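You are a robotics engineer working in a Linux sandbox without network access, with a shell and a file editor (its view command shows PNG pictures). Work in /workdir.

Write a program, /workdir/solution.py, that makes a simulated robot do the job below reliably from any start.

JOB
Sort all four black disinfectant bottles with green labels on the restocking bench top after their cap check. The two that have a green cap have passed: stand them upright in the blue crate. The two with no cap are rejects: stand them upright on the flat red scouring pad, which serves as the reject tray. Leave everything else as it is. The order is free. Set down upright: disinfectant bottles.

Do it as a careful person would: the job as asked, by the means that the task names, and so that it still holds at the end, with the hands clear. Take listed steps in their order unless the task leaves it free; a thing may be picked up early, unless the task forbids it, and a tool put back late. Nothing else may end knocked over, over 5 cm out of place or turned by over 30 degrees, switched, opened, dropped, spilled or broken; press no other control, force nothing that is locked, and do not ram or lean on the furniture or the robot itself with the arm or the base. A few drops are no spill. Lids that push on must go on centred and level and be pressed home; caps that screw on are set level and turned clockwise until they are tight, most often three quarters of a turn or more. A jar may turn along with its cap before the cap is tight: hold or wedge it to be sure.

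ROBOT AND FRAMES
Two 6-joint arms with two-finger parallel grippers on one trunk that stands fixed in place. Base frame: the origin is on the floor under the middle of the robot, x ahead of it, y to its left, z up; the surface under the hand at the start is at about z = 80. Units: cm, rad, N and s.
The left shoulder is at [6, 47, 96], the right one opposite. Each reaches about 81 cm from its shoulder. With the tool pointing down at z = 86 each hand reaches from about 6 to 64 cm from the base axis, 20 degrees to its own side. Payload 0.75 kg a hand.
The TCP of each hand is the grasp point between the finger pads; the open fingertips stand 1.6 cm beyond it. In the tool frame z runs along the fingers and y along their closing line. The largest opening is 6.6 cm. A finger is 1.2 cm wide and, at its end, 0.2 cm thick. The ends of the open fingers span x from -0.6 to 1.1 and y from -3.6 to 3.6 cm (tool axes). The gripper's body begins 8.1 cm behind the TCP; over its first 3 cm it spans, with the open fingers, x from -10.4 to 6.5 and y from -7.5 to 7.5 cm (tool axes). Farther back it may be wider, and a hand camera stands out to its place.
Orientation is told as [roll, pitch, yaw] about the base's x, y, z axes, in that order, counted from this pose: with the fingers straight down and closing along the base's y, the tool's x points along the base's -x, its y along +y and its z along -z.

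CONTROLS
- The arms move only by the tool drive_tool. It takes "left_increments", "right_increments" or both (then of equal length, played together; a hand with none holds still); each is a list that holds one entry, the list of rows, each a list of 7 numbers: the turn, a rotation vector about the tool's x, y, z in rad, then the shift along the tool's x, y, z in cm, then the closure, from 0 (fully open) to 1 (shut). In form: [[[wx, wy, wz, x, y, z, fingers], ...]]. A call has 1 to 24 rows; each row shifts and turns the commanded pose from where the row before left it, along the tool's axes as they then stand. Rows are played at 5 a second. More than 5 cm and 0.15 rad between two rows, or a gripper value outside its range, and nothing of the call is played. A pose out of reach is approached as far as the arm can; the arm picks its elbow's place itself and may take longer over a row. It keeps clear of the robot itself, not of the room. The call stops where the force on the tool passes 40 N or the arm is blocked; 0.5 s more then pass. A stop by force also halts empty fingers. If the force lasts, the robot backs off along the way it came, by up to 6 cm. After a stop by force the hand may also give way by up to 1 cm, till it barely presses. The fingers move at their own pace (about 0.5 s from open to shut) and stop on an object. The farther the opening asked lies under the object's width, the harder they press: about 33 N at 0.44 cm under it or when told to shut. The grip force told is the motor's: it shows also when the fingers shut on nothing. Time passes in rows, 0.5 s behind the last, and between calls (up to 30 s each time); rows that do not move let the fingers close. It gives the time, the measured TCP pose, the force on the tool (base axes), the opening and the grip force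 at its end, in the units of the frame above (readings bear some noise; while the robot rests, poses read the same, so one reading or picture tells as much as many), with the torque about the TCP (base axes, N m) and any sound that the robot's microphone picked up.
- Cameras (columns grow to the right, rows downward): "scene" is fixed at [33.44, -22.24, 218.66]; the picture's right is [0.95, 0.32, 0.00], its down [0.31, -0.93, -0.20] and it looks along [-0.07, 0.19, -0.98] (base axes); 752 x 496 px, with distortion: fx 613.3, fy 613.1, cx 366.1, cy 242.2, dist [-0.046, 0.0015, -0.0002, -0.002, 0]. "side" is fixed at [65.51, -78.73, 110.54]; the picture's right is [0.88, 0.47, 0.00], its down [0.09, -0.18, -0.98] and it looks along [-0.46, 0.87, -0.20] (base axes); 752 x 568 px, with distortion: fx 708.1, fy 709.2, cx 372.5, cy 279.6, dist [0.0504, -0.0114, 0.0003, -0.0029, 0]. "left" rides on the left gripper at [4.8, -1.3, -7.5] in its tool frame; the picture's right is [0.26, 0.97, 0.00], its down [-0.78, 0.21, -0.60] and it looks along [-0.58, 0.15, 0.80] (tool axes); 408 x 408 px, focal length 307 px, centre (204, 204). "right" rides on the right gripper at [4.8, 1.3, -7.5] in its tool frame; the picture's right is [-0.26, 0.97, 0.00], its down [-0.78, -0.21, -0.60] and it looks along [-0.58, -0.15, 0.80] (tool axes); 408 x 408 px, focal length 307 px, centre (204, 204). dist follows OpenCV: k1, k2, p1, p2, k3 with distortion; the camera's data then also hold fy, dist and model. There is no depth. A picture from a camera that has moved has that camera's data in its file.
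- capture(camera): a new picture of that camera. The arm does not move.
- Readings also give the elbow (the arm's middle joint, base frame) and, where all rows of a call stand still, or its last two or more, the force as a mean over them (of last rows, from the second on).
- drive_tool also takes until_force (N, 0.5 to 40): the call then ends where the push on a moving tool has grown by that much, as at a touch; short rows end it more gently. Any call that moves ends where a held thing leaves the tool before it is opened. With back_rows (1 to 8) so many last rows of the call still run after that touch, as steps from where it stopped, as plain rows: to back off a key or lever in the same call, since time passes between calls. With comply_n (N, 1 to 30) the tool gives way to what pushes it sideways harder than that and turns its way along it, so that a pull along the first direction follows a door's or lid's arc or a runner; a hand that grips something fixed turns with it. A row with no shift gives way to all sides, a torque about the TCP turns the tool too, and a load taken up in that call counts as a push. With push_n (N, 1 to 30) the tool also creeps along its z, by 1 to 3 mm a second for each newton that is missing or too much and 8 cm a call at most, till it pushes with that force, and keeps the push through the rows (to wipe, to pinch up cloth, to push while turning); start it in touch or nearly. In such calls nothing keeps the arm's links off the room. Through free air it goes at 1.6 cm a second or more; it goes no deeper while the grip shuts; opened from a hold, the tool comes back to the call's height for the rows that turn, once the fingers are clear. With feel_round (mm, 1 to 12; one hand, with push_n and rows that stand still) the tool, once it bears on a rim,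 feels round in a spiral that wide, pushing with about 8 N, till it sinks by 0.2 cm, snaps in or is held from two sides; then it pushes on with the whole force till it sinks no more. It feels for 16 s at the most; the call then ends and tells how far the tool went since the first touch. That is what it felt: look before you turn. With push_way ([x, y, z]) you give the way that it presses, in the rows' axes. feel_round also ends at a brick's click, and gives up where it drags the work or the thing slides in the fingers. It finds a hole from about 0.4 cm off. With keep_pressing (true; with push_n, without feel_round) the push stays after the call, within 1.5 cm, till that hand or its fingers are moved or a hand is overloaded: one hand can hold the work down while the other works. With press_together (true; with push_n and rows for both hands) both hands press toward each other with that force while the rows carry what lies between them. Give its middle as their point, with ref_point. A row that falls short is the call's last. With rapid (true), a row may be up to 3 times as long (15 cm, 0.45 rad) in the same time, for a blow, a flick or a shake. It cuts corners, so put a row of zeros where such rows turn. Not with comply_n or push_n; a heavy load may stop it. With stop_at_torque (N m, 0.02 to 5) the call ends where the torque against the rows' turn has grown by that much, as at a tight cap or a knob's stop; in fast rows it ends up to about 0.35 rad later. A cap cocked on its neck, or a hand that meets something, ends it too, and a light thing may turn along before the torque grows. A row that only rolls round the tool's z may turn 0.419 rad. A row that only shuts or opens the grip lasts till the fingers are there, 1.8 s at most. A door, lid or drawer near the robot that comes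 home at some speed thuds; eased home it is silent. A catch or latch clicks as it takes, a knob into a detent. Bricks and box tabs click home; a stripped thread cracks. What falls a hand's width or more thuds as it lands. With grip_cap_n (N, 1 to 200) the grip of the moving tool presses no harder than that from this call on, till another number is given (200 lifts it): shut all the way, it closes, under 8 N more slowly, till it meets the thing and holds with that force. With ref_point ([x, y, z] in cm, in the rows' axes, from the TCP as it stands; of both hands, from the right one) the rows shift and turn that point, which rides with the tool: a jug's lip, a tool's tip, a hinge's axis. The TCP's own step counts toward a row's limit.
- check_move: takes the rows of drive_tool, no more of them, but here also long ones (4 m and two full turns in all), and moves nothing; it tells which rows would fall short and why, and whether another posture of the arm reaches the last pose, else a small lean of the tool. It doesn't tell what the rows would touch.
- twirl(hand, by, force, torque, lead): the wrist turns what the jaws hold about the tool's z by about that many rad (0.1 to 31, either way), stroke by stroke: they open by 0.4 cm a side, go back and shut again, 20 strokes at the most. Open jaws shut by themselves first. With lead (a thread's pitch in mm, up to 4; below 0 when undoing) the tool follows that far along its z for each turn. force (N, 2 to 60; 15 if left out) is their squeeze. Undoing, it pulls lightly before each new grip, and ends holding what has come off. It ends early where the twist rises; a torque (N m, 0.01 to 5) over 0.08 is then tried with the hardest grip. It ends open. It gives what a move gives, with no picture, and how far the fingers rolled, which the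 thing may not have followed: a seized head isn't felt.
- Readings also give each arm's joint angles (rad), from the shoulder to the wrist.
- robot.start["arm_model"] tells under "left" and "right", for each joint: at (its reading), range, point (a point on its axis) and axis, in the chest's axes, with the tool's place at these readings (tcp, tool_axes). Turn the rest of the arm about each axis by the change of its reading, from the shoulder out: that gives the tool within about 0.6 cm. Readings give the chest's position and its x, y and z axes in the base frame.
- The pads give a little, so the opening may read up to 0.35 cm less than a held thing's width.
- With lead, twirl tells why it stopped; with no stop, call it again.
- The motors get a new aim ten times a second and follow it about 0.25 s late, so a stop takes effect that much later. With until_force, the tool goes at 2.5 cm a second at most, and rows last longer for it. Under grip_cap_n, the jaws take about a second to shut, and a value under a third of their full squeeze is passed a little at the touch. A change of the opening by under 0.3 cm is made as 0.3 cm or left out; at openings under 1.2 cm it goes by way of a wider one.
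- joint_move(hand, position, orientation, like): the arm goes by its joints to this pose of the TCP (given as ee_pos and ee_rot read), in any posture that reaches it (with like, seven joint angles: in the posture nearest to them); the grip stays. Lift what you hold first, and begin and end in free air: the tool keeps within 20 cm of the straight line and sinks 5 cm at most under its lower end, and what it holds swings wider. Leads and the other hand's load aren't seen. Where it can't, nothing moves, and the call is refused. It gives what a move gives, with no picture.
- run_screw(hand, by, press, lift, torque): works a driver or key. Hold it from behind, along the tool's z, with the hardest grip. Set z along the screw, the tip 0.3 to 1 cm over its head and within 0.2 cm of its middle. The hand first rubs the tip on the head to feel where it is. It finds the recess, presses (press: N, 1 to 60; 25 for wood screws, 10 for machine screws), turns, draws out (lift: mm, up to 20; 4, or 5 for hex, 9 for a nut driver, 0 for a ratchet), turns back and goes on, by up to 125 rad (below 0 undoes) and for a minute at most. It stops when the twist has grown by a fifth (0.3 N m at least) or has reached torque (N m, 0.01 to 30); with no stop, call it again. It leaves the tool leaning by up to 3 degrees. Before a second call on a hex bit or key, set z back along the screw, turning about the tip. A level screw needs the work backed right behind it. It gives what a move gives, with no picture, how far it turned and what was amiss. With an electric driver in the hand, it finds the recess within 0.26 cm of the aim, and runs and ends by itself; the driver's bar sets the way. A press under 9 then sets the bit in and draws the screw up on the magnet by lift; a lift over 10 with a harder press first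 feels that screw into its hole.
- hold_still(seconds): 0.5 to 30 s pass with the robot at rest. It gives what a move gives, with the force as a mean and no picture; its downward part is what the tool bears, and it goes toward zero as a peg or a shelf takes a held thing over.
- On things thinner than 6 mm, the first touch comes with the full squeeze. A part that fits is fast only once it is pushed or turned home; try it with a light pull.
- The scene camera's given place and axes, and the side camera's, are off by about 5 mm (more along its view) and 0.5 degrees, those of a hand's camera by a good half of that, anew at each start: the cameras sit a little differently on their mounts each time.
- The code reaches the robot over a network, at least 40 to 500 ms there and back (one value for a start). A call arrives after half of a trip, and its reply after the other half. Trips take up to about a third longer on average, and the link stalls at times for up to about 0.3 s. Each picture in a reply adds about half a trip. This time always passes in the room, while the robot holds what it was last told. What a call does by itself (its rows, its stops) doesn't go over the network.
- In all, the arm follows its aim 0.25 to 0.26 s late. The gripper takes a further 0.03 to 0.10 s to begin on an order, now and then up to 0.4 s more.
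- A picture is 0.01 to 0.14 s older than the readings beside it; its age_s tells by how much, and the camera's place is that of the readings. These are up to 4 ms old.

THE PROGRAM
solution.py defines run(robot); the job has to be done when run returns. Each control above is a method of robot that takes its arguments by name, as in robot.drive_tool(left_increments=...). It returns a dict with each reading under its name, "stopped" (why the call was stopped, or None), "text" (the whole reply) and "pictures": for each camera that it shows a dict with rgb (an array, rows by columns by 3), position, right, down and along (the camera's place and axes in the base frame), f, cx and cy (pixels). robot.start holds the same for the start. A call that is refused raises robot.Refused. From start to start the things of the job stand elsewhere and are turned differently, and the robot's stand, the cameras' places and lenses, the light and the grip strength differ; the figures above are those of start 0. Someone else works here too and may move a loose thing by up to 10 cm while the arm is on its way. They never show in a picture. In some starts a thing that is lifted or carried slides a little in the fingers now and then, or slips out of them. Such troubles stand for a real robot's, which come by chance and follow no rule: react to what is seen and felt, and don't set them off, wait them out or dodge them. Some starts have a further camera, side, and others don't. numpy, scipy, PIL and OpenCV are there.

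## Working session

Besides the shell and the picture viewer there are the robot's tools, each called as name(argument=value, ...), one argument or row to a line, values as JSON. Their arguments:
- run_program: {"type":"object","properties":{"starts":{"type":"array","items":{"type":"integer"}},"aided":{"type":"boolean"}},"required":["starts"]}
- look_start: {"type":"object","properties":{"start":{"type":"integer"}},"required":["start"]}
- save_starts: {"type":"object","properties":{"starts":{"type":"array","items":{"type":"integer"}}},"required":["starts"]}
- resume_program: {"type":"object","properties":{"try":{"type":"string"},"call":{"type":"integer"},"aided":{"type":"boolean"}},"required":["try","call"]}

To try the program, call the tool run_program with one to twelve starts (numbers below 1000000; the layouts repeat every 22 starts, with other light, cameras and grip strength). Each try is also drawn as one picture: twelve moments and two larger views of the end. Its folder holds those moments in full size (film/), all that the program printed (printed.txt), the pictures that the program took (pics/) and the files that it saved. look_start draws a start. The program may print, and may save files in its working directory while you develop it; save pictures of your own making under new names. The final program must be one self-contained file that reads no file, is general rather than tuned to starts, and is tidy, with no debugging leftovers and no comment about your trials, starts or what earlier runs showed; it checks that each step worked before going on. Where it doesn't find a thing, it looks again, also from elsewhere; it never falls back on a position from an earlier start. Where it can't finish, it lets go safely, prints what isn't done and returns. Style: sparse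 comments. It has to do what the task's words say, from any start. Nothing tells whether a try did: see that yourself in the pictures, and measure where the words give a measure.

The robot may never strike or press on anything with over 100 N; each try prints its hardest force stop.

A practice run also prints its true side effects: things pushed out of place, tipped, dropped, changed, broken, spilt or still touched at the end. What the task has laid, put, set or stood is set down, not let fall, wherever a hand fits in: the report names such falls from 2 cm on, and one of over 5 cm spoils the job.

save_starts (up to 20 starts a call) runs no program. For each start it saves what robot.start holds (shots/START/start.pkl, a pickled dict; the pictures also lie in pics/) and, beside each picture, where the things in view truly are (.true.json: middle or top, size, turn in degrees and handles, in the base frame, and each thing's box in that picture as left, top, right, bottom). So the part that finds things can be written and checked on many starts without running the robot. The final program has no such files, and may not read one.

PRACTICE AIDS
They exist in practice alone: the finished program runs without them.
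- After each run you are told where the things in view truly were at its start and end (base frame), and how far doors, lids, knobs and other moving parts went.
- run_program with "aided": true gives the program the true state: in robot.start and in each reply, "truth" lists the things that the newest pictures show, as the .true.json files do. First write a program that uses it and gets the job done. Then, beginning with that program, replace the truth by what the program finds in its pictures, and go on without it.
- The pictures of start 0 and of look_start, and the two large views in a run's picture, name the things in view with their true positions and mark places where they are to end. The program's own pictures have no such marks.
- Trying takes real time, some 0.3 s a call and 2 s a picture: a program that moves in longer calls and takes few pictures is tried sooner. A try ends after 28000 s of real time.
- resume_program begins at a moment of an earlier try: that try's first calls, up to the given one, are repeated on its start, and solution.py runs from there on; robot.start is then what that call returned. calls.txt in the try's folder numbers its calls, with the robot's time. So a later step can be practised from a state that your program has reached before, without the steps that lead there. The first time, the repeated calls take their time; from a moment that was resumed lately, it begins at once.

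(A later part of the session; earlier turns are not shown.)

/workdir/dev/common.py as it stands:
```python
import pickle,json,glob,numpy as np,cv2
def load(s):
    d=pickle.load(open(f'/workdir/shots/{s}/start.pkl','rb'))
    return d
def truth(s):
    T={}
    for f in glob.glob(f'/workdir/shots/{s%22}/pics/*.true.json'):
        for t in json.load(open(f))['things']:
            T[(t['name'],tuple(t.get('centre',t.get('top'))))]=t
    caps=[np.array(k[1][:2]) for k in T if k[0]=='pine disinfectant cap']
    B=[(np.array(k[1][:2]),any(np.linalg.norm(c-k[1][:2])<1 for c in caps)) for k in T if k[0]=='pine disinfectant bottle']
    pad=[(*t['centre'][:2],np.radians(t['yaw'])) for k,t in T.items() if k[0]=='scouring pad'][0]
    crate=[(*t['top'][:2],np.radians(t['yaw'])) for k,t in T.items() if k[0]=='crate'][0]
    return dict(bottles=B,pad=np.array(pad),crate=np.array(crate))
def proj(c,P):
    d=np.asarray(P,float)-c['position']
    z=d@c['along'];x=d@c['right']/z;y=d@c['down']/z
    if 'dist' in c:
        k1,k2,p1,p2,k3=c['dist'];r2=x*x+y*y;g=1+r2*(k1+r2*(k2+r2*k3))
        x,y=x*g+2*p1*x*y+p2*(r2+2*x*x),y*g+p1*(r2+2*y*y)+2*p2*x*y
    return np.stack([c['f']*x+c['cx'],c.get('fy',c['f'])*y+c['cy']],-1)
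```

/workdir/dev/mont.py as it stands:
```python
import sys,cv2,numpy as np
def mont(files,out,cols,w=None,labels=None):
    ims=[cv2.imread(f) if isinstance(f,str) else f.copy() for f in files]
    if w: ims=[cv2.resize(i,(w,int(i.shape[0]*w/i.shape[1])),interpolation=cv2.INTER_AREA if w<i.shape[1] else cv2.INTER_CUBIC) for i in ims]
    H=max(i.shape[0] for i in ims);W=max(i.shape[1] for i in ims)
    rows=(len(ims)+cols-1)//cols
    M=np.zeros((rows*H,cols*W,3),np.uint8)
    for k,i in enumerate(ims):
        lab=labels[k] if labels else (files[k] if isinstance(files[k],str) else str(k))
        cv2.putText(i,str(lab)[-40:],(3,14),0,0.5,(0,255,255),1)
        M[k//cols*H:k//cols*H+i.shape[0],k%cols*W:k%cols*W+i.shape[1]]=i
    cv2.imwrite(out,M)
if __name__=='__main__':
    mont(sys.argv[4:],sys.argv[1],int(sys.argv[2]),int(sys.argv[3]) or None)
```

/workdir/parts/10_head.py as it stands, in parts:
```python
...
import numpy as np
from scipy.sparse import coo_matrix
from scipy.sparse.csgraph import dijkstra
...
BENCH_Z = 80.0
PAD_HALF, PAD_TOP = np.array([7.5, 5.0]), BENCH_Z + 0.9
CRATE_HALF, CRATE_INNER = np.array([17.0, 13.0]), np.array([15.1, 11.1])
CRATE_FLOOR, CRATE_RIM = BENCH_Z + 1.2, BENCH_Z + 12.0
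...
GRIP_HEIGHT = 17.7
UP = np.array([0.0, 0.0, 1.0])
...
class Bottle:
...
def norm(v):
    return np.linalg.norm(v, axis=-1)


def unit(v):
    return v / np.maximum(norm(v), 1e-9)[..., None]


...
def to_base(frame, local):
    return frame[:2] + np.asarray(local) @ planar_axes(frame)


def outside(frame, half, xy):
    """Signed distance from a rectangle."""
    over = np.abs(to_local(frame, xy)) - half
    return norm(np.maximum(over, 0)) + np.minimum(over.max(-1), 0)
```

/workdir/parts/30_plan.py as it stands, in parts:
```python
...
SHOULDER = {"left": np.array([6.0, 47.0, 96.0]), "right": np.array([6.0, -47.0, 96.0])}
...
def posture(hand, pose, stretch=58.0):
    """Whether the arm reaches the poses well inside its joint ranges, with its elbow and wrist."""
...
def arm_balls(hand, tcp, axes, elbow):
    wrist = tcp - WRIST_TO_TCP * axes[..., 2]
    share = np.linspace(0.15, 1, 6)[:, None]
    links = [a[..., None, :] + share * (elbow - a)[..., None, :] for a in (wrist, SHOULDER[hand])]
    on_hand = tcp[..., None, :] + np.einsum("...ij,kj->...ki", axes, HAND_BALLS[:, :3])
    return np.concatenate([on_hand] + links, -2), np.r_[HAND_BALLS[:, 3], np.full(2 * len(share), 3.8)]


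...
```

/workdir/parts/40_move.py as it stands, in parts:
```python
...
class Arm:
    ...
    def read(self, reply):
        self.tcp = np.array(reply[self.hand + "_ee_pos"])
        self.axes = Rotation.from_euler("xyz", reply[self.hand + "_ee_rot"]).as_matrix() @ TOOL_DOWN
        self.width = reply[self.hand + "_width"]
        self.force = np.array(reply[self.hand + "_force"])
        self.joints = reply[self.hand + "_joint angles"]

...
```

View /workdir/dev/m1.png

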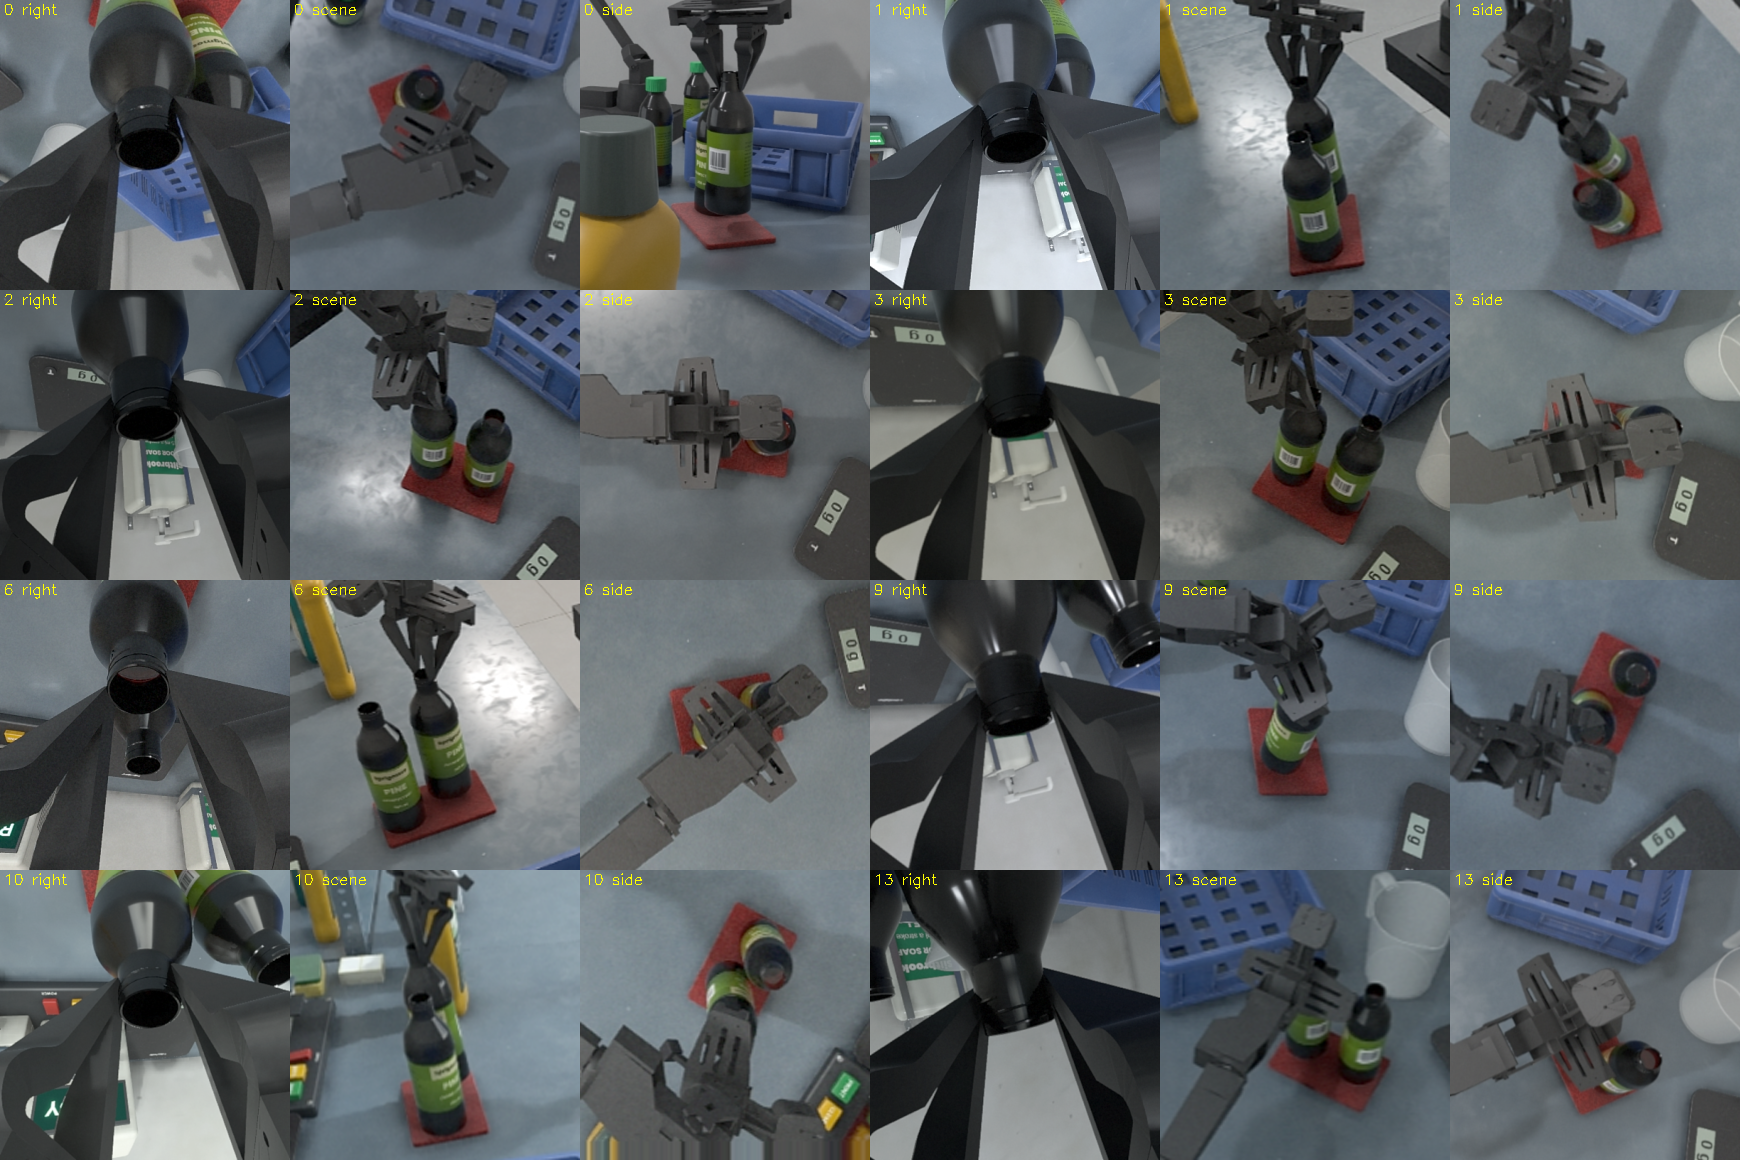

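```bash
cd /workdir; cat > parts/20_see.py <<'E'


# Seeing

DARK, LABEL, CAP, RED, BLUE = range(5)
# Circles (height, radius) whose hulls make up a bottle.
BODY = [(0.1, 2.7), (0.7, 3.08), (11.9, 3.1), (13.9, 2.8), (16.3, 1.4)]
NECK = [(16.3, 1.35), (18.6, 1.35)]
LID = [(16.8, 1.8), (18.8, 1.8), (19.0, 1.65)]
LABEL_R, LABEL_LOW, LABEL_HIGH = 3.0, 3.6, 11.0
SEARCH_X, SEARCH_Y = (22.0, 82.0), (-56.0, 56.0)


class View:
    def __init__(self, picture):
        self.eye = np.array(picture["position"], float)
        self.frame = np.array([picture["right"], picture["down"], picture["along"]], float)
        self.focal = np.array([picture["f"], picture.get("fy", picture["f"])])
        self.centre = np.array([picture["cx"], picture["cy"]]) - 0.5
        self.lens = picture.get("dist", np.zeros(5))
        r, g, b = cv2.split(cv2.GaussianBlur(np.float32(picture["rgb"]), (0, 0), 0.8))
        bright = np.maximum(np.maximum(r, g), b) + 10
        self.maps = np.dstack([
            np.log(np.percentile(bright, 70) / bright) / 0.7,
            np.clip(np.minimum(np.minimum(g - b, 2.5 * (r - b)), 5 * (g - r)) / (0.45 * bright), 0, 1.5),
            np.clip(np.minimum(np.minimum(g - r, 1.8 * (g - b)), g + 2 * b - 3 * r) / (0.45 * bright), 0, 1.5),
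            np.clip(np.minimum(r - b, r + b - 2 * g) / (0.45 * bright), 0, 1.5) * (r > b),
            np.clip(np.minimum(b - r, 1.5 * b - 2 * g + 0.5 * r) / (0.36 * bright), 0, 1.5)]).astype(np.float32)
        self.hidden = np.zeros(r.shape, np.uint8)

    def project(self, points):
        local = (points - self.eye) @ self.frame.T
        x, y = np.moveaxis(np.clip(local[..., :2] / np.maximum(local[..., 2:], 0.5), -1.5, 1.5), -1, 0)
        k1, k2, p1, p2, k3 = self.lens
        r2 = x * x + y * y
        gain = 1 + r2 * (k1 + r2 * (k2 + r2 * k3)) + 2 * p1 * y + 2 * p2 * x
        return np.stack([x * gain + p2 * r2, y * gain + p1 * r2], -1) * self.focal + self.centre

    def pixels_per_cm(self, points):
        return self.focal[0] / np.maximum((points - self.eye) @ self.frame[2], 1.0)

    def at(self, pixels, kind):
        where = np.broadcast_arrays(pixels[..., 1], pixels[..., 0], kind)
        return map_coordinates(self.maps, where, order=1, mode="nearest")

    def shows(self, pixels):
        return map_coordinates(self.hidden, [pixels[..., 1], pixels[..., 0]], order=0, cval=1) == 0

    def cover(self, mask, points, grow=1):
        hull = cv2.convexHull(np.int32(self.project(points).round()))
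        cv2.fillConvexPoly(mask, hull, 1)
        cv2.polylines(mask, [hull], True, 1, grow)

    def hide_balls(self, centres, radii):
        for pixel, radius in zip(self.project(centres), radii * self.pixels_per_cm(centres)):
            cv2.circle(self.hidden, np.int32(pixel).tolist(), int(radius), 1, -1)

    def certainty(self, xy):
        """Inverse covariance of a place on the bench, given how well a camera's pose is known."""
        ray = np.r_[xy[:2], BENCH_Z] - self.eye
        return (np.eye(2) - np.outer(unit(ray)[:2], unit(ray)[:2])) / (0.25 + (0.009 * norm(ray)) ** 2)


def rings(circles, foot, axis=UP, count=40):
    first = unit(np.cross(axis, [0.01, 1.0, 0.02] if abs(axis[1]) < 0.8 else [1.0, 0.0, 0.0]))
    angle = np.linspace(0, 2 * np.pi, count, endpoint=False)[:, None]
    spokes = np.cos(angle) * first + np.sin(angle) * np.cross(axis, first)
    return np.vstack([foot + height * axis + radius * spokes for height, radius in circles])


def outline(view, foot, axis, capped):
    """Points on a bottle's visible edges, their outward normals in the picture and the colour inside."""
    solids = [rings(circles, foot, axis) for circles in (BODY, LID if capped else NECK)]
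    shadows = [np.float32(view.project(solid)) for solid in solids]
    hulls = [cv2.convexHull(shadow, returnPoints=False)[:, 0] for shadow in shadows]

    def clear_of(part, points):
        hull = shadows[part][hulls[part]]
        return np.array([cv2.pointPolygonTest(hull, p, True) < -1 for p in view.project(points).tolist()], bool)

    edges = []
    for part, (solid, shadow, hull) in enumerate(zip(solids, shadows, hulls)):
        loop = np.r_[hull, hull[0]]
        run = np.r_[0, np.cumsum(norm(np.diff(shadow[loop], axis=0)))]
        marks = np.linspace(0, run[-1], 40 if part else 90, endpoint=False)
        near = view.pixels_per_cm(solid[loop])
        points = np.stack([np.interp(marks, run, c * near) / np.interp(marks, run, near) for c in solid[loop].T], -1)
        pixels = view.project(points)
        normals = unit(np.roll(pixels, -1, 0) - np.roll(pixels, 1, 0))[:, ::-1] * [1, -1]
        normals *= np.sign((normals * (pixels - pixels.mean(0))).sum())
        height = (points - foot) @ axis
        kinds = np.where((height > LABEL_LOW) & (height < LABEL_HIGH), LABEL, CAP if part and capped else DARK)
        keep = clear_of(1 - part, points) | (kinds == CAP)
        edges.append((points[keep], normals[keep], kinds[keep]))
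    for height, way in ((LABEL_LOW, -1), (LABEL_HIGH, 1)):
        points = rings([(height, LABEL_R)], foot, axis)
        facing = (unit(points - foot - height * axis) * unit(view.eye - points)).sum(-1) > 0.2
        points = points[facing & clear_of(1, points)]
        edges.append((points, unit(view.project(points + way * axis) - view.project(points)),
                      np.full(len(points), LABEL)))
    points, normals, kinds = (np.concatenate(column) for column in zip(*edges))
    if norm(np.cross(axis, unit(view.eye - foot))) < 0.15:
        kinds[kinds == LABEL] = DARK
    return points, normals, kinds


def edge_support(view, points, normals, kinds, reach):
    """Share of the edge points in view at which the picture changes as it should."""
    pixels = view.project(points)
    step = view.at(pixels - reach * normals, kinds) - view.at(pixels + reach * normals, kinds)
    seen = view.shows(pixels)
    return (np.clip(step / 0.5, -0.5, 1) * seen).sum(-1) / (seen.sum(-1) + 4)


def fit_bottle(view, neck, axis, capped, spread, start=None, reach=0.9):
    """Fit a bottle's outline. spread: how far the neck (x, y, z) and the axis (x, y) may be off."""
    def placed(offset):
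        tipped = unit(axis + np.r_[offset[3:], 0])
        return neck + offset[:3] - GRIP_HEIGHT * tipped, tipped

    offset = np.zeros(5) if start is None else np.r_[start - neck, 0, 0]
    scale = view.pixels_per_cm(neck)
    for share in (1.0, 0.7, 0.5, 0.3, 0.2, 0.15):
        foot, tipped = placed(offset)
        points, normals, kinds = outline(view, foot, tipped, capped)
        pixels = view.project(points)
        span = max(share * reach * scale, 2.5)
        steps = np.arange(-span, span + 0.01, 0.5)
        line = pixels[:, None] + steps[:, None] * normals[:, None]
        fall = view.at(line - normals[:, None], kinds[:, None]) - view.at(line + normals[:, None], kinds[:, None])
        vote = np.maximum(fall * np.exp(-0.5 * (steps / span) ** 2), 1e-3) ** 6
        miss = vote @ steps / vote.sum(1)
        weight = np.clip(fall.max(1) / 0.2 - 0.3, 0, 1) * view.shows(pixels)
        slope = np.stack([((view.project(points + 0.01 * e) - pixels) * normals).sum(-1) / 0.01 for e in np.eye(3)], -1)
        slope = np.c_[slope, slope[:, :2] * ((points - foot) @ tipped - GRIP_HEIGHT)[:, None]]
        prior, change = np.diag(12 / np.square(spread)), np.zeros(5)
        for _ in range(4):
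            trust = weight / (1 + ((miss - slope @ change) / (0.3 * span)) ** 2) ** 2
            change = np.linalg.solve(slope.T * trust @ slope + prior, slope.T @ (trust * miss) - prior @ offset)
        offset += change
    foot, tipped = placed(offset)
    return neck + offset[:3], tipped, edge_support(view, *outline(view, foot, tipped, capped), 2.5)


def likeness(view, feet):
    """How well the colours at these places suit an upright bottle, and how much of it is in view."""
    sight = unit(view.eye - feet - 9 * UP)
    toward = unit(sight * [1, 1, 0] + 1e-6)
    across = np.cross(UP, toward)
    height, radius, rise, turn = np.array([
        (*band, turn) for turn in np.radians(np.arange(0, 360, 40)) for band in
        [(1.8, 3.1, 0), (4.8, 3, 0), (7.3, 3, 0), (9.8, 3, 0), (12.7, 3, 0.15), (15, 2.1, 0.55)]]).T[..., None]
    spokes = np.cos(turn) * toward[:, None] + np.sin(turn) * across[:, None]
    pixels = view.project(feet[:, None] + height * UP + radius * spokes)
    area = np.maximum(((np.cos(rise) * spokes + np.sin(rise) * UP) * sight[:, None]).sum(-1) - 0.1, 0) * radius[:, 0]
    labelled = (height[:, 0] > LABEL_LOW) & (height[:, 0] < LABEL_HIGH)
    green, cap = (np.clip(2 * view.at(pixels, kind), 0, 1) for kind in (LABEL, CAP))
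    sides = [feet + z * UP + 4.3 * way * across for z in (2, 12) for way in (-1, 1)]
    ends = [feet + z * UP + way * (3.2 * np.cross(sight, across) + 3 * across * side)
            for z, way in ((0, -1), (14, 1)) for side in (-1, 1)]
    around = np.percentile(view.at(view.project(np.stack(sides + ends, 1)), DARK), 40, axis=1)
    black = np.clip((view.at(pixels, DARK) - around[:, None]) / 0.7, 0, 1)
    match = np.where(labelled, green, np.maximum(black * (1 - green), cap * (height[:, 0] > 12)))
    seen = area * view.shows(pixels)
    return (match * seen).sum(1) / (seen.sum(1) + 1e-6), seen.sum(1) / area.sum(1)


def spot_bottles(view, floor):
    """Upright bottles in a picture, with their scores. floor gives the height that they would stand on."""
    xy = np.stack(np.meshgrid(np.arange(*SEARCH_X), np.arange(*SEARCH_Y)), -1).reshape(-1, 2)
    feet = np.c_[xy, floor(xy)]
    match, seen = likeness(view, feet)
    promise = match * np.minimum(seen / 0.5, 1)
    candidates = []
    while len(candidates) < 14 and promise.max() > 0.35:
        foot = feet[promise.argmax()]
        promise[norm(xy - foot[:2]) < 3.5] = 0
        crown = view.project(rings([(18.0, 0.6), (18.8, 1.0)], foot, count=8))
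        capped = np.mean(view.at(crown, CAP) > 0.5) > 0.25
        neck, _, _ = fit_bottle(view, foot + GRIP_HEIGHT * UP, UP, capped, [3, 3, 1e-3, 1e-4, 1e-4], reach=1.2)
        candidates.append(Bottle(neck - GRIP_HEIGHT * UP, bool(capped)))

    def rate(bottle, found):
        view.hidden = before.copy()
        for other, _ in found:
            if norm(other.foot - view.eye) < norm(bottle.foot - view.eye):
                cover_bottle(view, view.hidden, other)
        match, seen = likeness(view, bottle.foot[None])
        edges = edge_support(view, *outline(view, bottle.foot, UP, bottle.capped), 2.5)
        return match[0] * edges * min(seen[0] / 0.4, 1)

    before, found = view.hidden, []
    while candidates:
        best, score = max(((b, rate(b, found)) for b in candidates), key=lambda pair: pair[1])
        if score < 0.25:
            break
        found.append((best, score))
        candidates = [b for b in candidates if norm(b.foot[:2] - best.foot[:2]) > 5.5]
    view.hidden = before
    return found


def cover_bottle(view, mask, bottle):
    for circles in (BODY, LID):
        view.cover(mask, rings(circles, bottle.foot), 3)


def box(frame, half, top, taper=0.0):
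    corners = np.array([[-1, -1], [-1, 1], [1, 1], [1, -1]])
    return np.vstack([np.c_[to_base(frame, corners * (half - inset)), np.full(4, z)]
                      for inset, z in ((taper, BENCH_Z), (0, top))])


def pad_box(frame):
    return box(frame, PAD_HALF, PAD_TOP)


def crate_box(frame):
    return box(frame, CRATE_HALF, CRATE_RIM, 1.0)


def spot_box(view, colour, corners, hidden):
    """Place and heading of a coloured box, with the share of its outline's area that shows that colour."""
    mask = np.uint8(view.maps[..., colour] > 0.5)
    closed = cv2.morphologyEx(cv2.morphologyEx(mask, cv2.MORPH_OPEN, np.ones((3, 3))), cv2.MORPH_CLOSE, np.ones((5, 5)))
    inside = np.maximum(np.clip(2 * view.maps[..., colour] - 0.6, 0, 1), binary_fill_holes(closed) & (closed == 0))
    weight = np.where(hidden, inside, 2 * inside - 1)
    running = np.pad(np.cumsum(weight, 1), ((1, 1), (1, 0)))
    share = (np.arange(40)[:, None, None] + 0.5) / 40

    def fill(frame):
        hull = cv2.convexHull(np.float32(view.project(corners(frame))))[:, 0].astype(float)
        sides = np.roll(hull, -1, 0) - hull
        line = hull + share * sides
        total = map_coordinates(running, [line[..., 1] + 1, line[..., 0] + 0.5], order=1, mode="nearest")
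        return total.mean(0) @ sides[:, 1], line[..., 0].mean(0) @ sides[:, 1]

    shape = corners(np.zeros(3))
    xy = np.stack(np.meshgrid(np.arange(*SEARCH_X), np.arange(*SEARCH_Y)), -1)
    pixels = view.project(np.dstack([xy, np.full(xy.shape[:2], shape[:, 2].mean())]))
    plan = map_coordinates(inside, [pixels[..., 1], pixels[..., 0]], order=1)
    middle = xy.reshape(-1, 2)[cv2.GaussianBlur(plan, (0, 0), 0.7 * shape[:, 1].max(), borderType=cv2.BORDER_CONSTANT).argmax()]

    def climb(frame, size, tries):
        simplex = frame + size * np.vstack([np.zeros(3), np.diag([1, 1, 0.1])])
        return minimize(lambda f: -fill(f)[0], frame, method="Nelder-Mead",
                        options={"initial_simplex": simplex, "maxfev": tries, "xatol": 0.005, "fatol": 0.5})

    rough = min((climb(np.r_[middle, turn], 2.5, 70) for turn in np.arange(6) * np.pi / 6), key=lambda r: r.fun)
    frame = climb(rough.x, 0.5, 150).x
    total, area = fill(frame)
    return frame, total / max(area, 1)
E
sed -i 's/^from scipy.sparse import coo_matrix/from scipy.ndimage import binary_fill_holes, map_coordinates\nfrom scipy.optimize import minimize\nfrom scipy.sparse import coo_matrix/' parts/10_head.py
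cat > dev/seetest.py <<'E'
import sys,time,pickle,glob;sys.path.insert(0,'dev')
from common import truth,load
from mont import mont
exec(open('parts/10_head.py').read()+open('parts/20_see.py').read()+open('parts/30_plan.py').read())
np.set_printoptions(precision=2,suppress=True)
def cases():
    for f in sorted(glob.glob(sys.argv[1])):
        s=int(f.split('start')[1].split('/')[0]);log=pickle.load(open(f,'rb'))
        L=[e for e in log if e['tag']=='survey']
        for k,e in enumerate(L):
            mates=[x for x in L[max(k-1,0):k+2] if all(np.all(x['arms'][h][0]==e['arms'][h][0]) for h in SHOULDER)]
            TT=sum([x['truth'] for x in mates],[])
            B={tuple(t['centre'][:2]) for t in TT if t['name']=='pine disinfectant bottle'}
            yield s,k,e,np.array(list(B)),truth(s)
good=[];bad=[];E=[]
for s,k,e,B,T in cases():
    v=View(e['pic'])
    if unit(v.eye-[45,0,80])[2]<0.45: continue
    t=time.time()
    for h in SHOULDER:
        tcp,axes=e['arms'][h][:2];v.hide_balls(*arm_balls(h,tcp,axes,posture(h,np.r_[tcp,0,.2])[1]))
    cr,cs=spot_box(v,BLUE,crate_box,v.hidden);pad,ps=spot_box(v,RED,pad_box,v.hidden|(v.maps[...,DARK]>1)|(v.maps[...,LABEL]>.3))
    fl=lambda xy:np.where(outside(cr,CRATE_HALF,xy)<0,CRATE_FLOOR,np.where(outside(pad,PAD_HALF,xy)<0,PAD_TOP,BENCH_Z))
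    F=spot_bottles(v,fl)
    m=v.hidden.copy()
    for b,sc in F[:4]: cover_bottle(v,m,b)
    v.cover(m,crate_box(cr),3)
    pad,ps=spot_box(v,RED,pad_box,m)
    d=lambda a,b:np.r_[(a-b)[:2],np.degrees((a[2]-b[2]+np.pi/2)%np.pi-np.pi/2)]
    o=[];n=0
    for b,sc in F:
        er=b.foot[:2]-B[norm(B-b.foot[:2]).argmin()]
        if norm(er)<2.5: good.append(sc);n+=1;o.append(f"{'C' if b.capped else 'o'}{sc:.2f}({er[0]:.1f},{er[1]:.1f})")
        else: bad.append(sc);o.append(f"FALSE{sc:.2f}{b.foot[:2].round()}")
        if b.foot[2]>80.5 and b.foot[2]<81: E.append(er-d(pad,T['pad'])[:2])
    if k<2 or n<4 or len(F)>4 or sum(b.capped for b,_ in F)!=2 or F[-1][1]<.45: print(s,k,e['cam'],f'cr {cs:.2f}',d(cr,T['crate']).round(1),f'pad {ps:.2f}',d(pad,T['pad']).round(1),*o,f'{time.time()-t:.1f}s')
print(np.sort(good)[:15],np.sort(bad)[::-1][:15],np.mean(E,0),np.std(E,0),np.abs(E).max(0))
E
python3 dev/seetest.py 'runs/005*/log.pkl'
```

```text
0 0 scene cr 0.95 [-0.1 -0.8 -0.6] pad 0.94 [-0.1 -0.2 -0.5] o0.82(-0.3,0.4) o0.73(0.1,-0.2) C0.68(0.1,-0.1) C0.66(0.2,-0.3) FALSE0.36[22. -1.] FALSE0.36[22. -7.] FALSE0.30[ 22. -16.] 0.7s
0 2 scene cr 0.94 [-0.1 -0.8 -1. ] pad 0.69 [-0.1 -0.  -0.5] o0.81(-0.3,0.4) C0.69(0.1,-0.1) C0.66(0.2,-0.3) o0.53(-0.2,-0.2) FALSE0.39[22. -7.] FALSE0.33[22.  1.] FALSE0.31[ 22. -16.] 0.7s
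0 4 scene cr 0.95 [-0.1 -0.7 -0.9] pad 0.42 [-0.1  0.  -0.5] C0.68(0.1,-0.1) C0.65(0.2,-0.3) o0.50(-0.3,-0.3) o0.46(-0.4,-0.1) FALSE0.37[22. -7.] FALSE0.31[ 22. -16.] FALSE0.26[22.  1.] 0.7s
0 6 scene cr 0.95 [-0.1 -0.8 -0.4] pad 0.42 [-0.1  0.  -0.7] C0.68(0.1,-0.1) o0.51(-0.3,-0.3) o0.46(-0.3,-0.2) C0.45(-0.1,-0.4) FALSE0.39[22. -7.] FALSE0.32[22.  1.] FALSE0.31[ 22. -16.] 0.7s
0 8 scene cr 0.95 [-0.1 -0.9 -0.9] pad 0.42 [-0.1  0.  -0.7] o0.50(-0.3,-0.3) o0.46(-0.3,-0.3) C0.45(-0.1,-0.4) C0.43(-0.1,-0.4) FALSE0.40[22. -7.] FALSE0.32[ 22. -16.] 0.7s
1 0 scene cr 0.79 [-0.7  0.5 -0.2] pad 0.89 [-1.3  0.4 -0.1] o0.47(-1.1,0.3) C0.37(-0.9,0.7) o0.32(-0.8,0.7) C0.25(-0.7,0.5) 0.7s
1 1 side cr 0.94 [ 0.3 -0.2 -0.3] pad 0.96 [ 0.3 -0.  -0.1] C0.71(0.4,0.1) C0.69(0.4,-0.1) o0.65(0.5,0.1) o0.49(0.3,0.1) FALSE0.31[47. 19.] 0.7s
1 2 scene cr 0.79 [-0.8  0.5 -0.2] pad 0.44 [-1.3  0.3  0.3] o0.82(-1.1,0.6) o0.41(-0.9,0.8) C0.38(-0.9,0.7) C0.26(-0.7,0.5) 0.7s
1 3 side cr 0.94 [ 0.3 -0.2 -0.3] pad 0.65 [ 0.3 -0.1 -0.3] C0.73(0.4,0.1) C0.67(0.4,-0.1) o0.66(0.5,0.1) o0.46(0.3,-0.1) FALSE0.31[47. 19.] FALSE0.31[47. 11.] 0.7s
1 4 scene cr 0.79 [-0.7  0.5 -0.2] pad 0.40 [-1.3  0.4  0.4] o0.69(-1.2,0.8) C0.37(-0.9,0.7) o0.28(-0.9,1.1) C0.27(-0.7,0.5) 0.7s
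1 5 side cr 0.94 [ 0.3 -0.2 -0.3] pad 0.40 [ 0.4 -0.   0.2] C0.73(0.4,0.1) C0.68(0.4,-0.2) o0.46(0.3,0.1) o0.44(0.3,-0.0) FALSE0.32[47. 19.] FALSE0.28[47. 12.] 0.7s
1 6 scene cr 0.78 [-0.7  0.5 -0.2] pad 0.40 [-1.3  0.4  0.4] o0.68(-1.2,0.8) C0.58(-0.9,0.7) C0.32(-0.7,0.4) o0.28(-0.8,1.1) FALSE0.26[71. 28.] 0.7s
1 7 side cr 0.94 [ 0.3 -0.2 -0.3] pad 0.40 [ 0.4 -0.   0.3] C0.71(0.4,-0.1) o0.46(0.3,0.1) C0.46(0.5,0.0) o0.45(0.3,-0.0) FALSE0.33[47. 19.] FALSE0.33[55. 12.] FALSE0.29[47. 12.] 0.8s
1 8 scene cr 0.77 [-0.7  0.5 -0.2] pad 0.40 [-1.3  0.4  0.4] o0.68(-1.2,0.7) C0.37(-0.9,0.6) o0.29(-0.8,1.1) C0.25(-0.7,0.4) FALSE0.25[71. 28.] 0.7s
1 9 side cr 0.94 [ 0.3 -0.2 -0.3] pad 0.40 [ 0.4 -0.1  0.1] C0.56(0.6,-0.0) o0.46(0.4,0.1) C0.45(0.5,0.0) o0.44(0.4,-0.0) FALSE0.34[47. 11.] 0.7s
10 0 scene cr 0.96 [ 0.5  0.6 -0.4] pad 0.88 [ 0.5 -0.5 -0.3] o0.76(0.3,-0.4) C0.68(0.5,0.4) C0.52(0.4,0.4) o0.75(0.6,0.5) 0.7s
10 1 side cr 0.96 [ 0.6  0.1 -1.3] pad 0.97 [ 0.9  0.2 -0.5] o0.90(0.2,0.1) C0.64(0.8,0.4) o0.57(0.6,0.1) FALSE0.40[42. -4.] FALSE0.28[ 26. -16.] FALSE0.26[23.  0.] 0.7s
10 3 side cr 0.95 [ 0.8  0.2 -0.9] pad 0.67 [ 0.9  0.2 -0.3] C0.62(0.8,0.4) o0.54(0.6,0.1) o0.50(0.8,0.2) FALSE0.49[42. -4.] FALSE0.28[23.  0.] 0.7s
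10 4 scene cr 0.96 [ 0.5  0.6 -0.4] pad 0.33 [ 0.6 -0.6 -0.6] C0.68(0.5,0.4) o0.62(0.2,-0.0) C0.59(0.5,0.3) o0.28(0.6,0.0) 0.7s
10 5 side cr 0.95 [ 0.7  0.1 -1.3] pad 0.35 [ 1.   0.  -0.8] C0.62(0.8,0.4) o0.49(0.8,0.2) o0.53(0.7,-0.1) FALSE0.39[42. -4.] FALSE0.28[23.  0.] 0.7s
10 6 scene cr 0.96 [ 0.5  0.6 -0.2] pad 0.33 [ 0.6 -0.6 -0.7] o0.62(0.2,-0.0) C0.60(0.5,0.3) C0.39(0.4,0.3) o0.28(0.6,0.0) 0.7s
10 7 side cr 0.95 [ 0.8 -0.  -0.3] pad 0.35 [ 1.   0.1 -0.9] C0.54(0.9,0.3) o0.48(0.8,0.2) o0.53(0.7,-0.1) FALSE0.45[42. -4.] FALSE0.26[23.  0.] 0.7s
10 8 scene cr 0.74 [ 0.5  0.6 -0.1] pad 0.33 [ 0.6 -0.6 -0.8] o0.62(0.2,-0.0) C0.46(0.4,0.3) C0.36(0.4,0.3) o0.28(0.6,-0.0) 0.7s
13 0 scene cr 0.93 [1.2 0.3 0.9] pad 0.89 [ 1.6  0.7 -0.1] o0.68(1.7,0.5) C0.64(1.6,0.5) C0.69(1.3,0.5) o0.63(1.6,0.4) 0.7s
13 1 side cr 0.98 [-0.5 -0.6 -0.1] pad 0.97 [-0.4 -0.4 -0. ] C0.66(-0.3,-0.3) C0.64(-0.5,-0.4) o0.60(-0.3,-0.4) o0.57(-0.4,-0.5) FALSE0.25[ 25. -21.] 0.7s
13 3 side cr 0.98 [-0.5 -0.6 -0.1] pad 0.75 [-0.4 -0.4  0.4] C0.67(-0.4,-0.3) C0.62(-0.6,-0.3) o0.62(-0.4,-0.4) o0.53(-0.5,-0.4) FALSE0.26[ 25. -21.] 0.7s
13 4 scene cr 0.95 [1.1 0.2 0.8] pad 0.48 [1.7 0.8 0.6] o0.74(1.3,0.8) o0.69(1.6,0.5) C0.64(1.6,0.5) C0.70(1.3,0.5) FALSE0.26[ 25. -25.] 0.7s
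13 9 side cr 0.98 [-0.5 -0.6 -0.1] pad 0.46 [-0.4 -0.3  0.3] o0.58(-0.5,-0.3) o0.51(-0.6,-0.4) C0.45(-0.5,-0.4) C0.52(-0.5,-0.5) FALSE0.26[ 25. -21.] 0.7s
2 0 scene cr 0.94 [0.6 0.3 0.4] pad 0.96 [0.  0.4 0.4] o0.81(0.0,0.3) o0.80(0.0,0.4) C0.79(-0.2,0.4) C0.75(-0.5,0.7) 0.7s
2 1 side cr 0.95 [-0.6 -0.8  0.2] pad 0.99 [-0.5 -0.3  0.7] C0.79(-0.5,-0.4) C0.75(-0.5,-0.3) o0.64(-0.3,-0.4) o0.57(-0.5,-0.5) FALSE0.30[ 78. -22.] 0.7s
2 3 side cr 0.95 [-0.6 -0.9  0.2] pad 0.74 [-0.5 -0.3  1. ] C0.78(-0.5,-0.4) C0.74(-0.5,-0.3) o0.45(0.4,0.6) o0.40(-1.5,0.2) FALSE0.27[ 78. -22.] 0.7s
2 5 side cr 0.95 [-0.6 -0.9  0.2] pad 0.75 [-0.5 -0.3  0.3] C0.80(-0.5,-0.4) C0.75(-0.5,-0.3) o0.65(-0.3,-0.4) o0.57(-0.4,-0.4) FALSE0.28[ 78. -22.] 0.7s
2 7 side cr 0.95 [-0.6 -0.8  0.1] pad 0.51 [-0.5 -0.3  0.9] C0.78(-0.5,-0.4) C0.73(-0.5,-0.3) o0.70(-0.0,0.3) o0.56(-0.5,-0.5) FALSE0.27[ 78. -22.] 0.7s
2 9 side cr 0.95 [-0.6 -0.7  0.1] pad 0.51 [-0.5 -0.3  0.9] C0.80(-0.5,-0.4) C0.73(-0.5,-0.3) o0.69(-0.0,0.3) o0.56(-0.5,-0.5) FALSE0.29[ 78. -22.] 0.7s
2 11 side cr 0.95 [-0.6 -0.8  0.2] pad 0.51 [-0.5 -0.3  0.9] C0.79(-0.5,-0.4) o0.69(-0.0,0.3) o0.57(-0.5,-0.5) C0.54(-0.6,-0.4) FALSE0.27[ 78. -22.] 0.7s
2 13 side cr 0.95 [-0.6 -1.   0.2] pad 0.51 [-0.5 -0.3  0.9] o0.70(-0.0,0.3) o0.55(-0.5,-0.5) C0.49(-0.4,-0.5) C0.47(-0.6,-0.4) FALSE0.29[ 78. -22.] 0.7s
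3 0 scene cr 0.94 [-0.3 -1.2 -0.3] pad 0.94 [-0.6 -0.7 -0.3] o0.68(-0.4,-0.6) C0.67(-0.9,-0.6) o0.63(-0.6,-0.7) C0.52(-0.8,-0.7) 0.7s
3 1 side cr 0.94 [-0.5 -0.8 -0.7] pad 0.96 [-0.5 -0.1 -0.4] C0.72(-0.1,-0.2) C0.65(-0.2,-0.2) o0.60(-0.2,-0.3) o0.60(-0.3,0.3) 0.7s
3 5 side cr 0.94 [-0.5 -0.8 -0.7] pad 0.31 [-0.5 -0.1 -0.3] C0.77(-0.1,-0.2) C0.67(-0.2,-0.2) o0.52(-0.5,-0.2) 0.7s
3 7 side cr 0.94 [-0.5 -0.8 -0.4] pad 0.46 [-0.4 -0.1 -0.2] C0.68(-0.2,-0.2) C0.64(-0.4,-0.3) o0.51(-0.5,-0.2) o0.43(-0.7,-0.3) 0.7s
3 8 scene cr 0.55 [-0.3 -1.2 -0.1] pad 0.57 [-0.6 -0.6  0. ] o0.72(-0.6,-0.9) o0.70(-0.5,-1.0) C0.62(-0.4,-0.8) C0.44(-0.5,-0.5) 0.7s
3 9 side cr 0.94 [-0.5 -0.8 -0.5] pad 0.46 [-0.4 -0.1 -0.3] C0.60(-0.4,-0.3) C0.65(-0.4,-0.3) o0.51(-0.5,-0.2) o0.41(-0.7,-0.3) 0.7s
4 0 scene cr 0.82 [-0.2  1.   0.6] pad 0.95 [-0.5  0.3  0. ] o0.81(-0.6,0.1) C0.74(-0.6,1.0) C0.71(-0.9,0.9) o0.67(-0.4,-0.1) 0.7s
4 1 side cr 0.96 [-1.  -0.4 -0.1] pad 0.97 [-0.7 -0.1 -0.4] o0.65(-0.4,-0.2) C0.63(-0.5,-0.2) C0.53(-0.7,-0.2) o0.50(-0.3,-0.9) FALSE0.27[22. -9.] 0.7s
4 3 side cr 0.96 [-0.9 -0.4 -0.3] pad 0.97 [-0.7 -0.1 -0.4] o0.67(-0.4,-0.2) C0.63(-0.5,-0.2) C0.54(-0.7,-0.2) o0.50(-0.3,-0.9) FALSE0.27[22. -9.] 0.7s
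4 5 side cr 0.96 [-1.  -0.4 -0.2] pad 0.75 [-0.7 -0.1 -0.2] C0.63(-0.5,-0.2) C0.53(-0.7,-0.2) o0.51(-0.3,-0.9) o0.46(-0.7,-0.3) FALSE0.27[22. -9.] 0.7s
4 7 side cr 0.97 [-1.  -0.4 -0.2] pad 0.74 [-0.6 -0.1  0. ] C0.63(-0.5,-0.2) o0.56(-0.9,-0.1) C0.53(-0.7,-0.2) o0.39(-0.7,-0.3) FALSE0.27[22. -9.] 0.7s
4 9 side cr 0.96 [-1.  -0.4 -0.1] pad 0.74 [-0.6 -0.1  0. ] o0.56(-0.9,-0.1) C0.53(-0.7,-0.2) C0.52(-0.6,-0.4) o0.38(-0.7,-0.3) FALSE0.27[22. -9.] 0.7s
4 10 scene cr 0.84 [-0.3  0.2  0.5] pad 0.50 [-0.4  0.4  0.2] o0.77(-0.4,0.1) o0.64(-0.4,0.1) C0.45(-0.3,1.4) 0.6s
4 11 side cr 0.97 [-0.9 -0.5 -0. ] pad 0.74 [-0.6 -0.1 -0. ] o0.56(-0.9,-0.1) C0.52(-0.6,-0.4) C0.50(-0.6,-0.3) o0.39(-0.7,-0.3) FALSE0.27[22. -9.] 0.7s
5 0 scene cr 0.78 [ 0.1 -0.1 -1.3] pad 0.95 [-0.1 -0.6  0.2] C0.81(-0.3,-0.6) o0.75(-0.4,-0.9) o0.63(-0.0,-0.4) C0.62(-0.1,-0.0) 0.6s
5 1 side cr 0.95 [-0.8 -0.5 -0.1] pad 0.97 [-0.2 -0.1  0. ] C0.71(-0.2,0.1) o0.57(-0.2,-0.0) o0.53(-0.3,0.1) C0.45(-0.3,0.1) FALSE0.25[ 21. -10.] 0.7s
5 3 side cr 0.95 [-0.7 -0.5 -0.1] pad 0.73 [-0.2 -0.  -0.6] C0.71(-0.2,0.1) o0.56(-0.2,-0.1) o0.55(-0.2,0.0) C0.44(-0.3,0.1) 0.6s
5 4 scene cr 0.78 [ 0.1 -0.1 -1.5] pad 0.43 [-0.  -0.6  0.2] C0.77(-0.3,-0.6) o0.74(-0.0,-0.2) C0.60(-0.1,-0.0) 0.6s
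5 5 side cr 0.95 [-0.8 -0.5 -0.1] pad 0.44 [-0.1  0.2  0.6] C0.71(-0.2,0.1) o0.51(-0.2,0.1) o0.49(-0.2,0.1) C0.44(-0.3,0.1) FALSE0.25[ 21. -10.] 0.7s
5 6 scene cr 0.78 [ 0.1 -0.1 -1.3] pad 0.43 [-0.1 -0.6  0.2] C0.77(-0.3,-0.6) o0.73(-0.0,-0.2) C0.42(0.1,-0.0) 0.6s
5 7 side cr 0.95 [-0.7 -0.4  0.2] pad 0.44 [-0.1  0.2  0.7] C0.60(-0.3,0.1) o0.52(-0.2,0.1) o0.49(-0.2,0.1) C0.45(-0.3,0.1) FALSE0.26[ 21. -10.] 0.7s
5 8 scene cr 0.57 [ 0.3 -0.1 -0.5] pad 0.43 [-0.1 -0.6  0.1] o0.75(-0.0,-0.2) C0.40(0.1,-0.0) o0.27(-0.0,-0.2) 0.6s
5 9 side cr 0.95 [-0.8 -0.5 -0. ] pad 0.44 [-0.2  0.   0. ] C0.60(-0.3,0.1) o0.51(-0.2,0.1) o0.49(-0.2,0.1) C0.43(-0.3,0.2) 0.6s
6 0 scene cr 0.79 [-0.3  0.1  0.8] pad 0.92 [-0.5 -0.2 -0.8] C0.74(-0.6,-0.4) o0.73(-0.6,-0.5) o0.74(-0.6,0.0) C0.70(-0.7,-0.1) 0.6s
6 1 side cr 0.97 [-1.  -0.6 -1.2] pad 0.98 [-0.7 -0.3 -0.3] C0.62(-0.6,-0.2) o0.48(-0.8,-0.4) o0.47(-0.8,-0.4) FALSE0.46[22. -3.] C0.45(-0.8,-0.2) FALSE0.26[ 22. -11.] 0.6s
6 3 side cr 0.97 [-0.9 -0.7 -0.8] pad 0.78 [-0.6 -0.3 -0.2] C0.61(-0.6,-0.2) o0.48(-0.7,-0.4) C0.48(-0.8,-0.2) o0.47(-0.6,-0.1) FALSE0.46[22. -3.] 0.7s
6 5 side cr 0.98 [-1.  -0.6 -1. ] pad 0.51 [-0.6 -0.2 -0.6] C0.64(-0.6,-0.2) C0.50(-0.8,-0.2) o0.46(-0.6,-0.2) o0.46(-0.7,-0.3) FALSE0.45[22. -3.] FALSE0.26[ 22. -11.] 0.7s
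6 6 scene cr 0.78 [-0.3  0.3 -0.5] pad 0.57 [-0.4 -0.3 -0.5] o0.77(-0.8,-1.3) C0.75(-0.6,-0.3) o0.72(-0.5,0.2) C0.39(-0.3,0.1) 0.7s
6 7 side cr 0.97 [-1.  -0.6 -1.2] pad 0.51 [-0.6 -0.2 -0.6] C0.58(-0.5,-0.3) C0.49(-0.8,-0.2) o0.46(-0.7,-0.2) o0.46(-0.7,-0.3) FALSE0.45[22. -3.] 0.6s
6 8 scene cr 0.78 [-0.3  0.1  0.4] pad 0.58 [-0.4 -0.3 -0.5] o0.76(-0.8,-1.4) o0.71(-0.5,0.2) C0.37(-0.4,-0.0) C0.34(-0.3,0.1) 0.7s
6 9 side cr 0.97 [-1.  -0.6 -1.3] pad 0.31 [-0.7 -0.3 -0.8] C0.55(-0.4,-0.3) C0.54(-0.4,-0.4) FALSE0.47[21. -3.] o0.46(-0.7,-0.2) o0.45(-0.7,-0.3) FALSE0.29[ 22. -11.] 0.7s
7 0 scene cr 0.89 [ 0.2  0.2 -0.6] pad 0.92 [ 0.  -0.5 -0.1] C0.85(-0.3,-0.3) o0.79(-0.1,-0.4) o0.75(-0.1,-0.1) C0.48(-0.1,0.2) FALSE0.32[59. 42.] 0.6s
7 1 side cr 0.93 [0.3 0.  0.3] pad 0.98 [ 0.3 -0.   0.1] C0.75(0.3,0.3) C0.68(0.3,0.0) o0.63(0.4,-0.1) o0.61(0.4,0.1) 0.6s
7 2 scene cr 0.89 [ 0.2  0.2 -0.6] pad 0.67 [ 0.1 -0.5 -1. ] o0.84(0.1,-0.3) o0.83(-0.2,-0.4) C0.81(-0.2,-0.2) C0.49(-0.1,0.2) FALSE0.34[59. 42.] 0.6s
7 4 scene cr 0.88 [ 0.2  0.2 -0.6] pad 0.51 [ 0.2 -0.6 -0.5] o0.85(0.1,-0.1) o0.83(0.1,-0.3) C0.82(-0.3,-0.3) C0.49(-0.1,0.1) FALSE0.35[59. 42.] 0.6s
7 6 scene cr 0.88 [ 0.2  0.2 -0.6] pad 0.51 [ 0.2 -0.5 -0.2] o0.84(0.1,-0.2) o0.84(-0.0,-0.2) C0.83(-0.3,-0.4) C0.38(0.0,0.2) FALSE0.31[59. 42.] 0.6s
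7 8 scene cr 0.88 [ 0.2  0.2 -0.6] pad 0.51 [ 0.1 -0.6 -0.5] o0.86(-0.0,-0.2) o0.85(0.1,-0.2) FALSE0.35[59. 42.] C0.33(0.0,0.3) 0.6s
7 9 side cr 0.94 [0.3 0.  1. ] pad 0.48 [ 0.5  0.  -0.9] o0.63(0.5,0.2) o0.60(0.2,0.1) C0.39(0.2,0.1) 0.6s
8 0 scene cr 0.98 [ 0.8 -0.7  0.7] pad 0.87 [ 0.4  0.1 -0.6] o0.67(0.6,-0.2) o0.57(0.5,-0.1) C0.48(0.7,-0.2) C0.48(0.7,-0.7) 0.7s
8 1 side cr 0.94 [-0.3 -0.5  0.4] pad 0.92 [-0.3 -0.1 -0.7] o0.80(-0.5,-0.1) o0.52(-0.4,0.2) C0.50(-0.1,-0.1) FALSE0.30[ 21. -10.] 0.6s
8 2 scene cr 0.82 [ 0.8 -0.6  0.5] pad 0.76 [ 0.4  0.2 -0.2] o0.70(0.4,-0.4) o0.57(0.5,-0.1) C0.56(0.7,-0.2) C0.40(0.2,0.5) 0.7s
8 3 side cr 0.94 [-0.3 -0.6 -0.2] pad 0.64 [-0.2 -0.  -1.1] o0.53(-0.5,-0.1) o0.52(-0.4,0.2) C0.51(-0.1,-0.1) 0.6s
8 4 scene cr 0.80 [ 0.8 -0.3  0.7] pad 0.42 [ 0.4  0.2 -0.4] o0.61(0.5,-0.2) o0.68(0.5,-0.7) C0.52(0.5,0.3) C0.39(0.2,0.4) 0.7s
8 5 side cr 0.94 [-0.3 -0.5  0.1] pad 0.38 [-0.1 -0.  -0.3] o0.52(-0.5,-0.0) C0.50(-0.1,-0.1) o0.48(-0.4,-0.2) FALSE0.28[ 22. -10.] 0.6s
8 7 side cr 0.95 [-0.3 -0.5 -0.2] pad 0.38 [-0.1 -0.  -0.4] o0.53(-0.5,-0.0) C0.52(-0.1,-0.1) o0.48(-0.4,-0.2) 0.6s
8 9 side cr 0.94 [-0.4 -0.4 -0.7] pad 0.38 [-0.1 -0.  -0.3] o0.52(-0.5,-0.0) o0.48(-0.4,-0.2) C0.47(-0.1,-0.3) 0.6s
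8 11 side cr 0.95 [-0.4 -0.7 -0.7] pad 0.38 [-0.1 -0.  -0.3] o0.53(-0.5,-0.0) o0.48(-0.4,-0.2) C0.44(-0.1,-0.3) C0.39(-0.1,-0.1) 0.6s
9 0 scene cr 0.99 [-0.7 -0.9  0.6] pad 0.91 [-0.9 -0.1 -0.3] o0.85(-0.7,-0.3) C0.79(-1.0,0.3) C0.72(-1.0,0.3) o0.54(-0.9,-0.2) 0.6s
9 1 side cr 0.94 [ 0.1 -0.2 -1. ] pad 0.96 [-0.1  0.2 -0.7] o0.77(0.1,0.3) C0.64(-0.1,0.4) C0.50(0.0,0.4) o0.48(-0.1,0.4) FALSE0.28[ 83. -14.] 0.6s
9 3 side cr 0.94 [ 0.1  0.1 -0.5] pad 0.70 [-0.1  0.3 -0.5] C0.67(0.0,0.3) o0.64(0.8,0.6) C0.50(0.0,0.4) o0.48(-0.1,0.4) FALSE0.27[ 83. -13.] 0.7s
9 4 scene cr 0.99 [-0.7 -0.9  0.5] pad 0.40 [-0.9 -0.1 -0.5] C0.84(-1.0,0.3) C0.73(-0.8,-0.2) o0.66(-0.8,-0.5) o0.30(-0.7,-0.5) 0.7s
9 5 side cr 0.94 [ 0.1 -0.   0.1] pad 0.41 [-0.1  0.3 -1. ] C0.65(-0.1,0.4) o0.59(0.8,0.6) o0.51(0.7,-0.4) C0.50(0.0,0.4) FALSE0.28[ 83. -14.] 0.7s
9 6 scene cr 0.93 [-0.7 -1.   0.7] pad 0.40 [-0.9 -0.1 -0.5] C0.76(-0.9,-0.1) C0.72(-0.6,-0.3) o0.66(-0.8,-0.5) o0.29(-0.7,-0.5) 0.6s
9 7 side cr 0.94 [ 0.1  0.2 -0.6] pad 0.41 [-0.1  0.2 -0.9] o0.58(0.8,0.6) C0.54(0.2,0.3) o0.51(0.7,-0.4) C0.50(0.0,0.4) FALSE0.28[ 83. -13.] 0.7s
9 8 scene cr 0.64 [-0.7 -1.   0.6] pad 0.40 [-0.9 -0.1 -0.5] C0.68(-0.6,-0.4) o0.66(-0.8,-0.5) o0.28(-0.7,-0.5) 0.6s
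9 9 side cr 0.94 [ 0.1  0.  -0.4] pad 0.41 [-0.1  0.3 -1. ] o0.58(0.8,0.6) C0.52(0.1,0.2) o0.51(0.7,-0.4) C0.40(0.1,0.3) FALSE0.28[ 83. -13.] 0.7s
[0.25 0.25 0.26 0.27 0.27 0.28 0.28 0.28 0.28 0.28 0.28 0.29 0.29 0.3
 0.32] [0.49 0.47 0.46 0.46 0.45 0.45 0.45 0.4  0.4  0.39 0.39 0.39 0.37 0.36
 0.36] [-0.02 -0.03] [0.27 0.36] [0.93 0.96]
```

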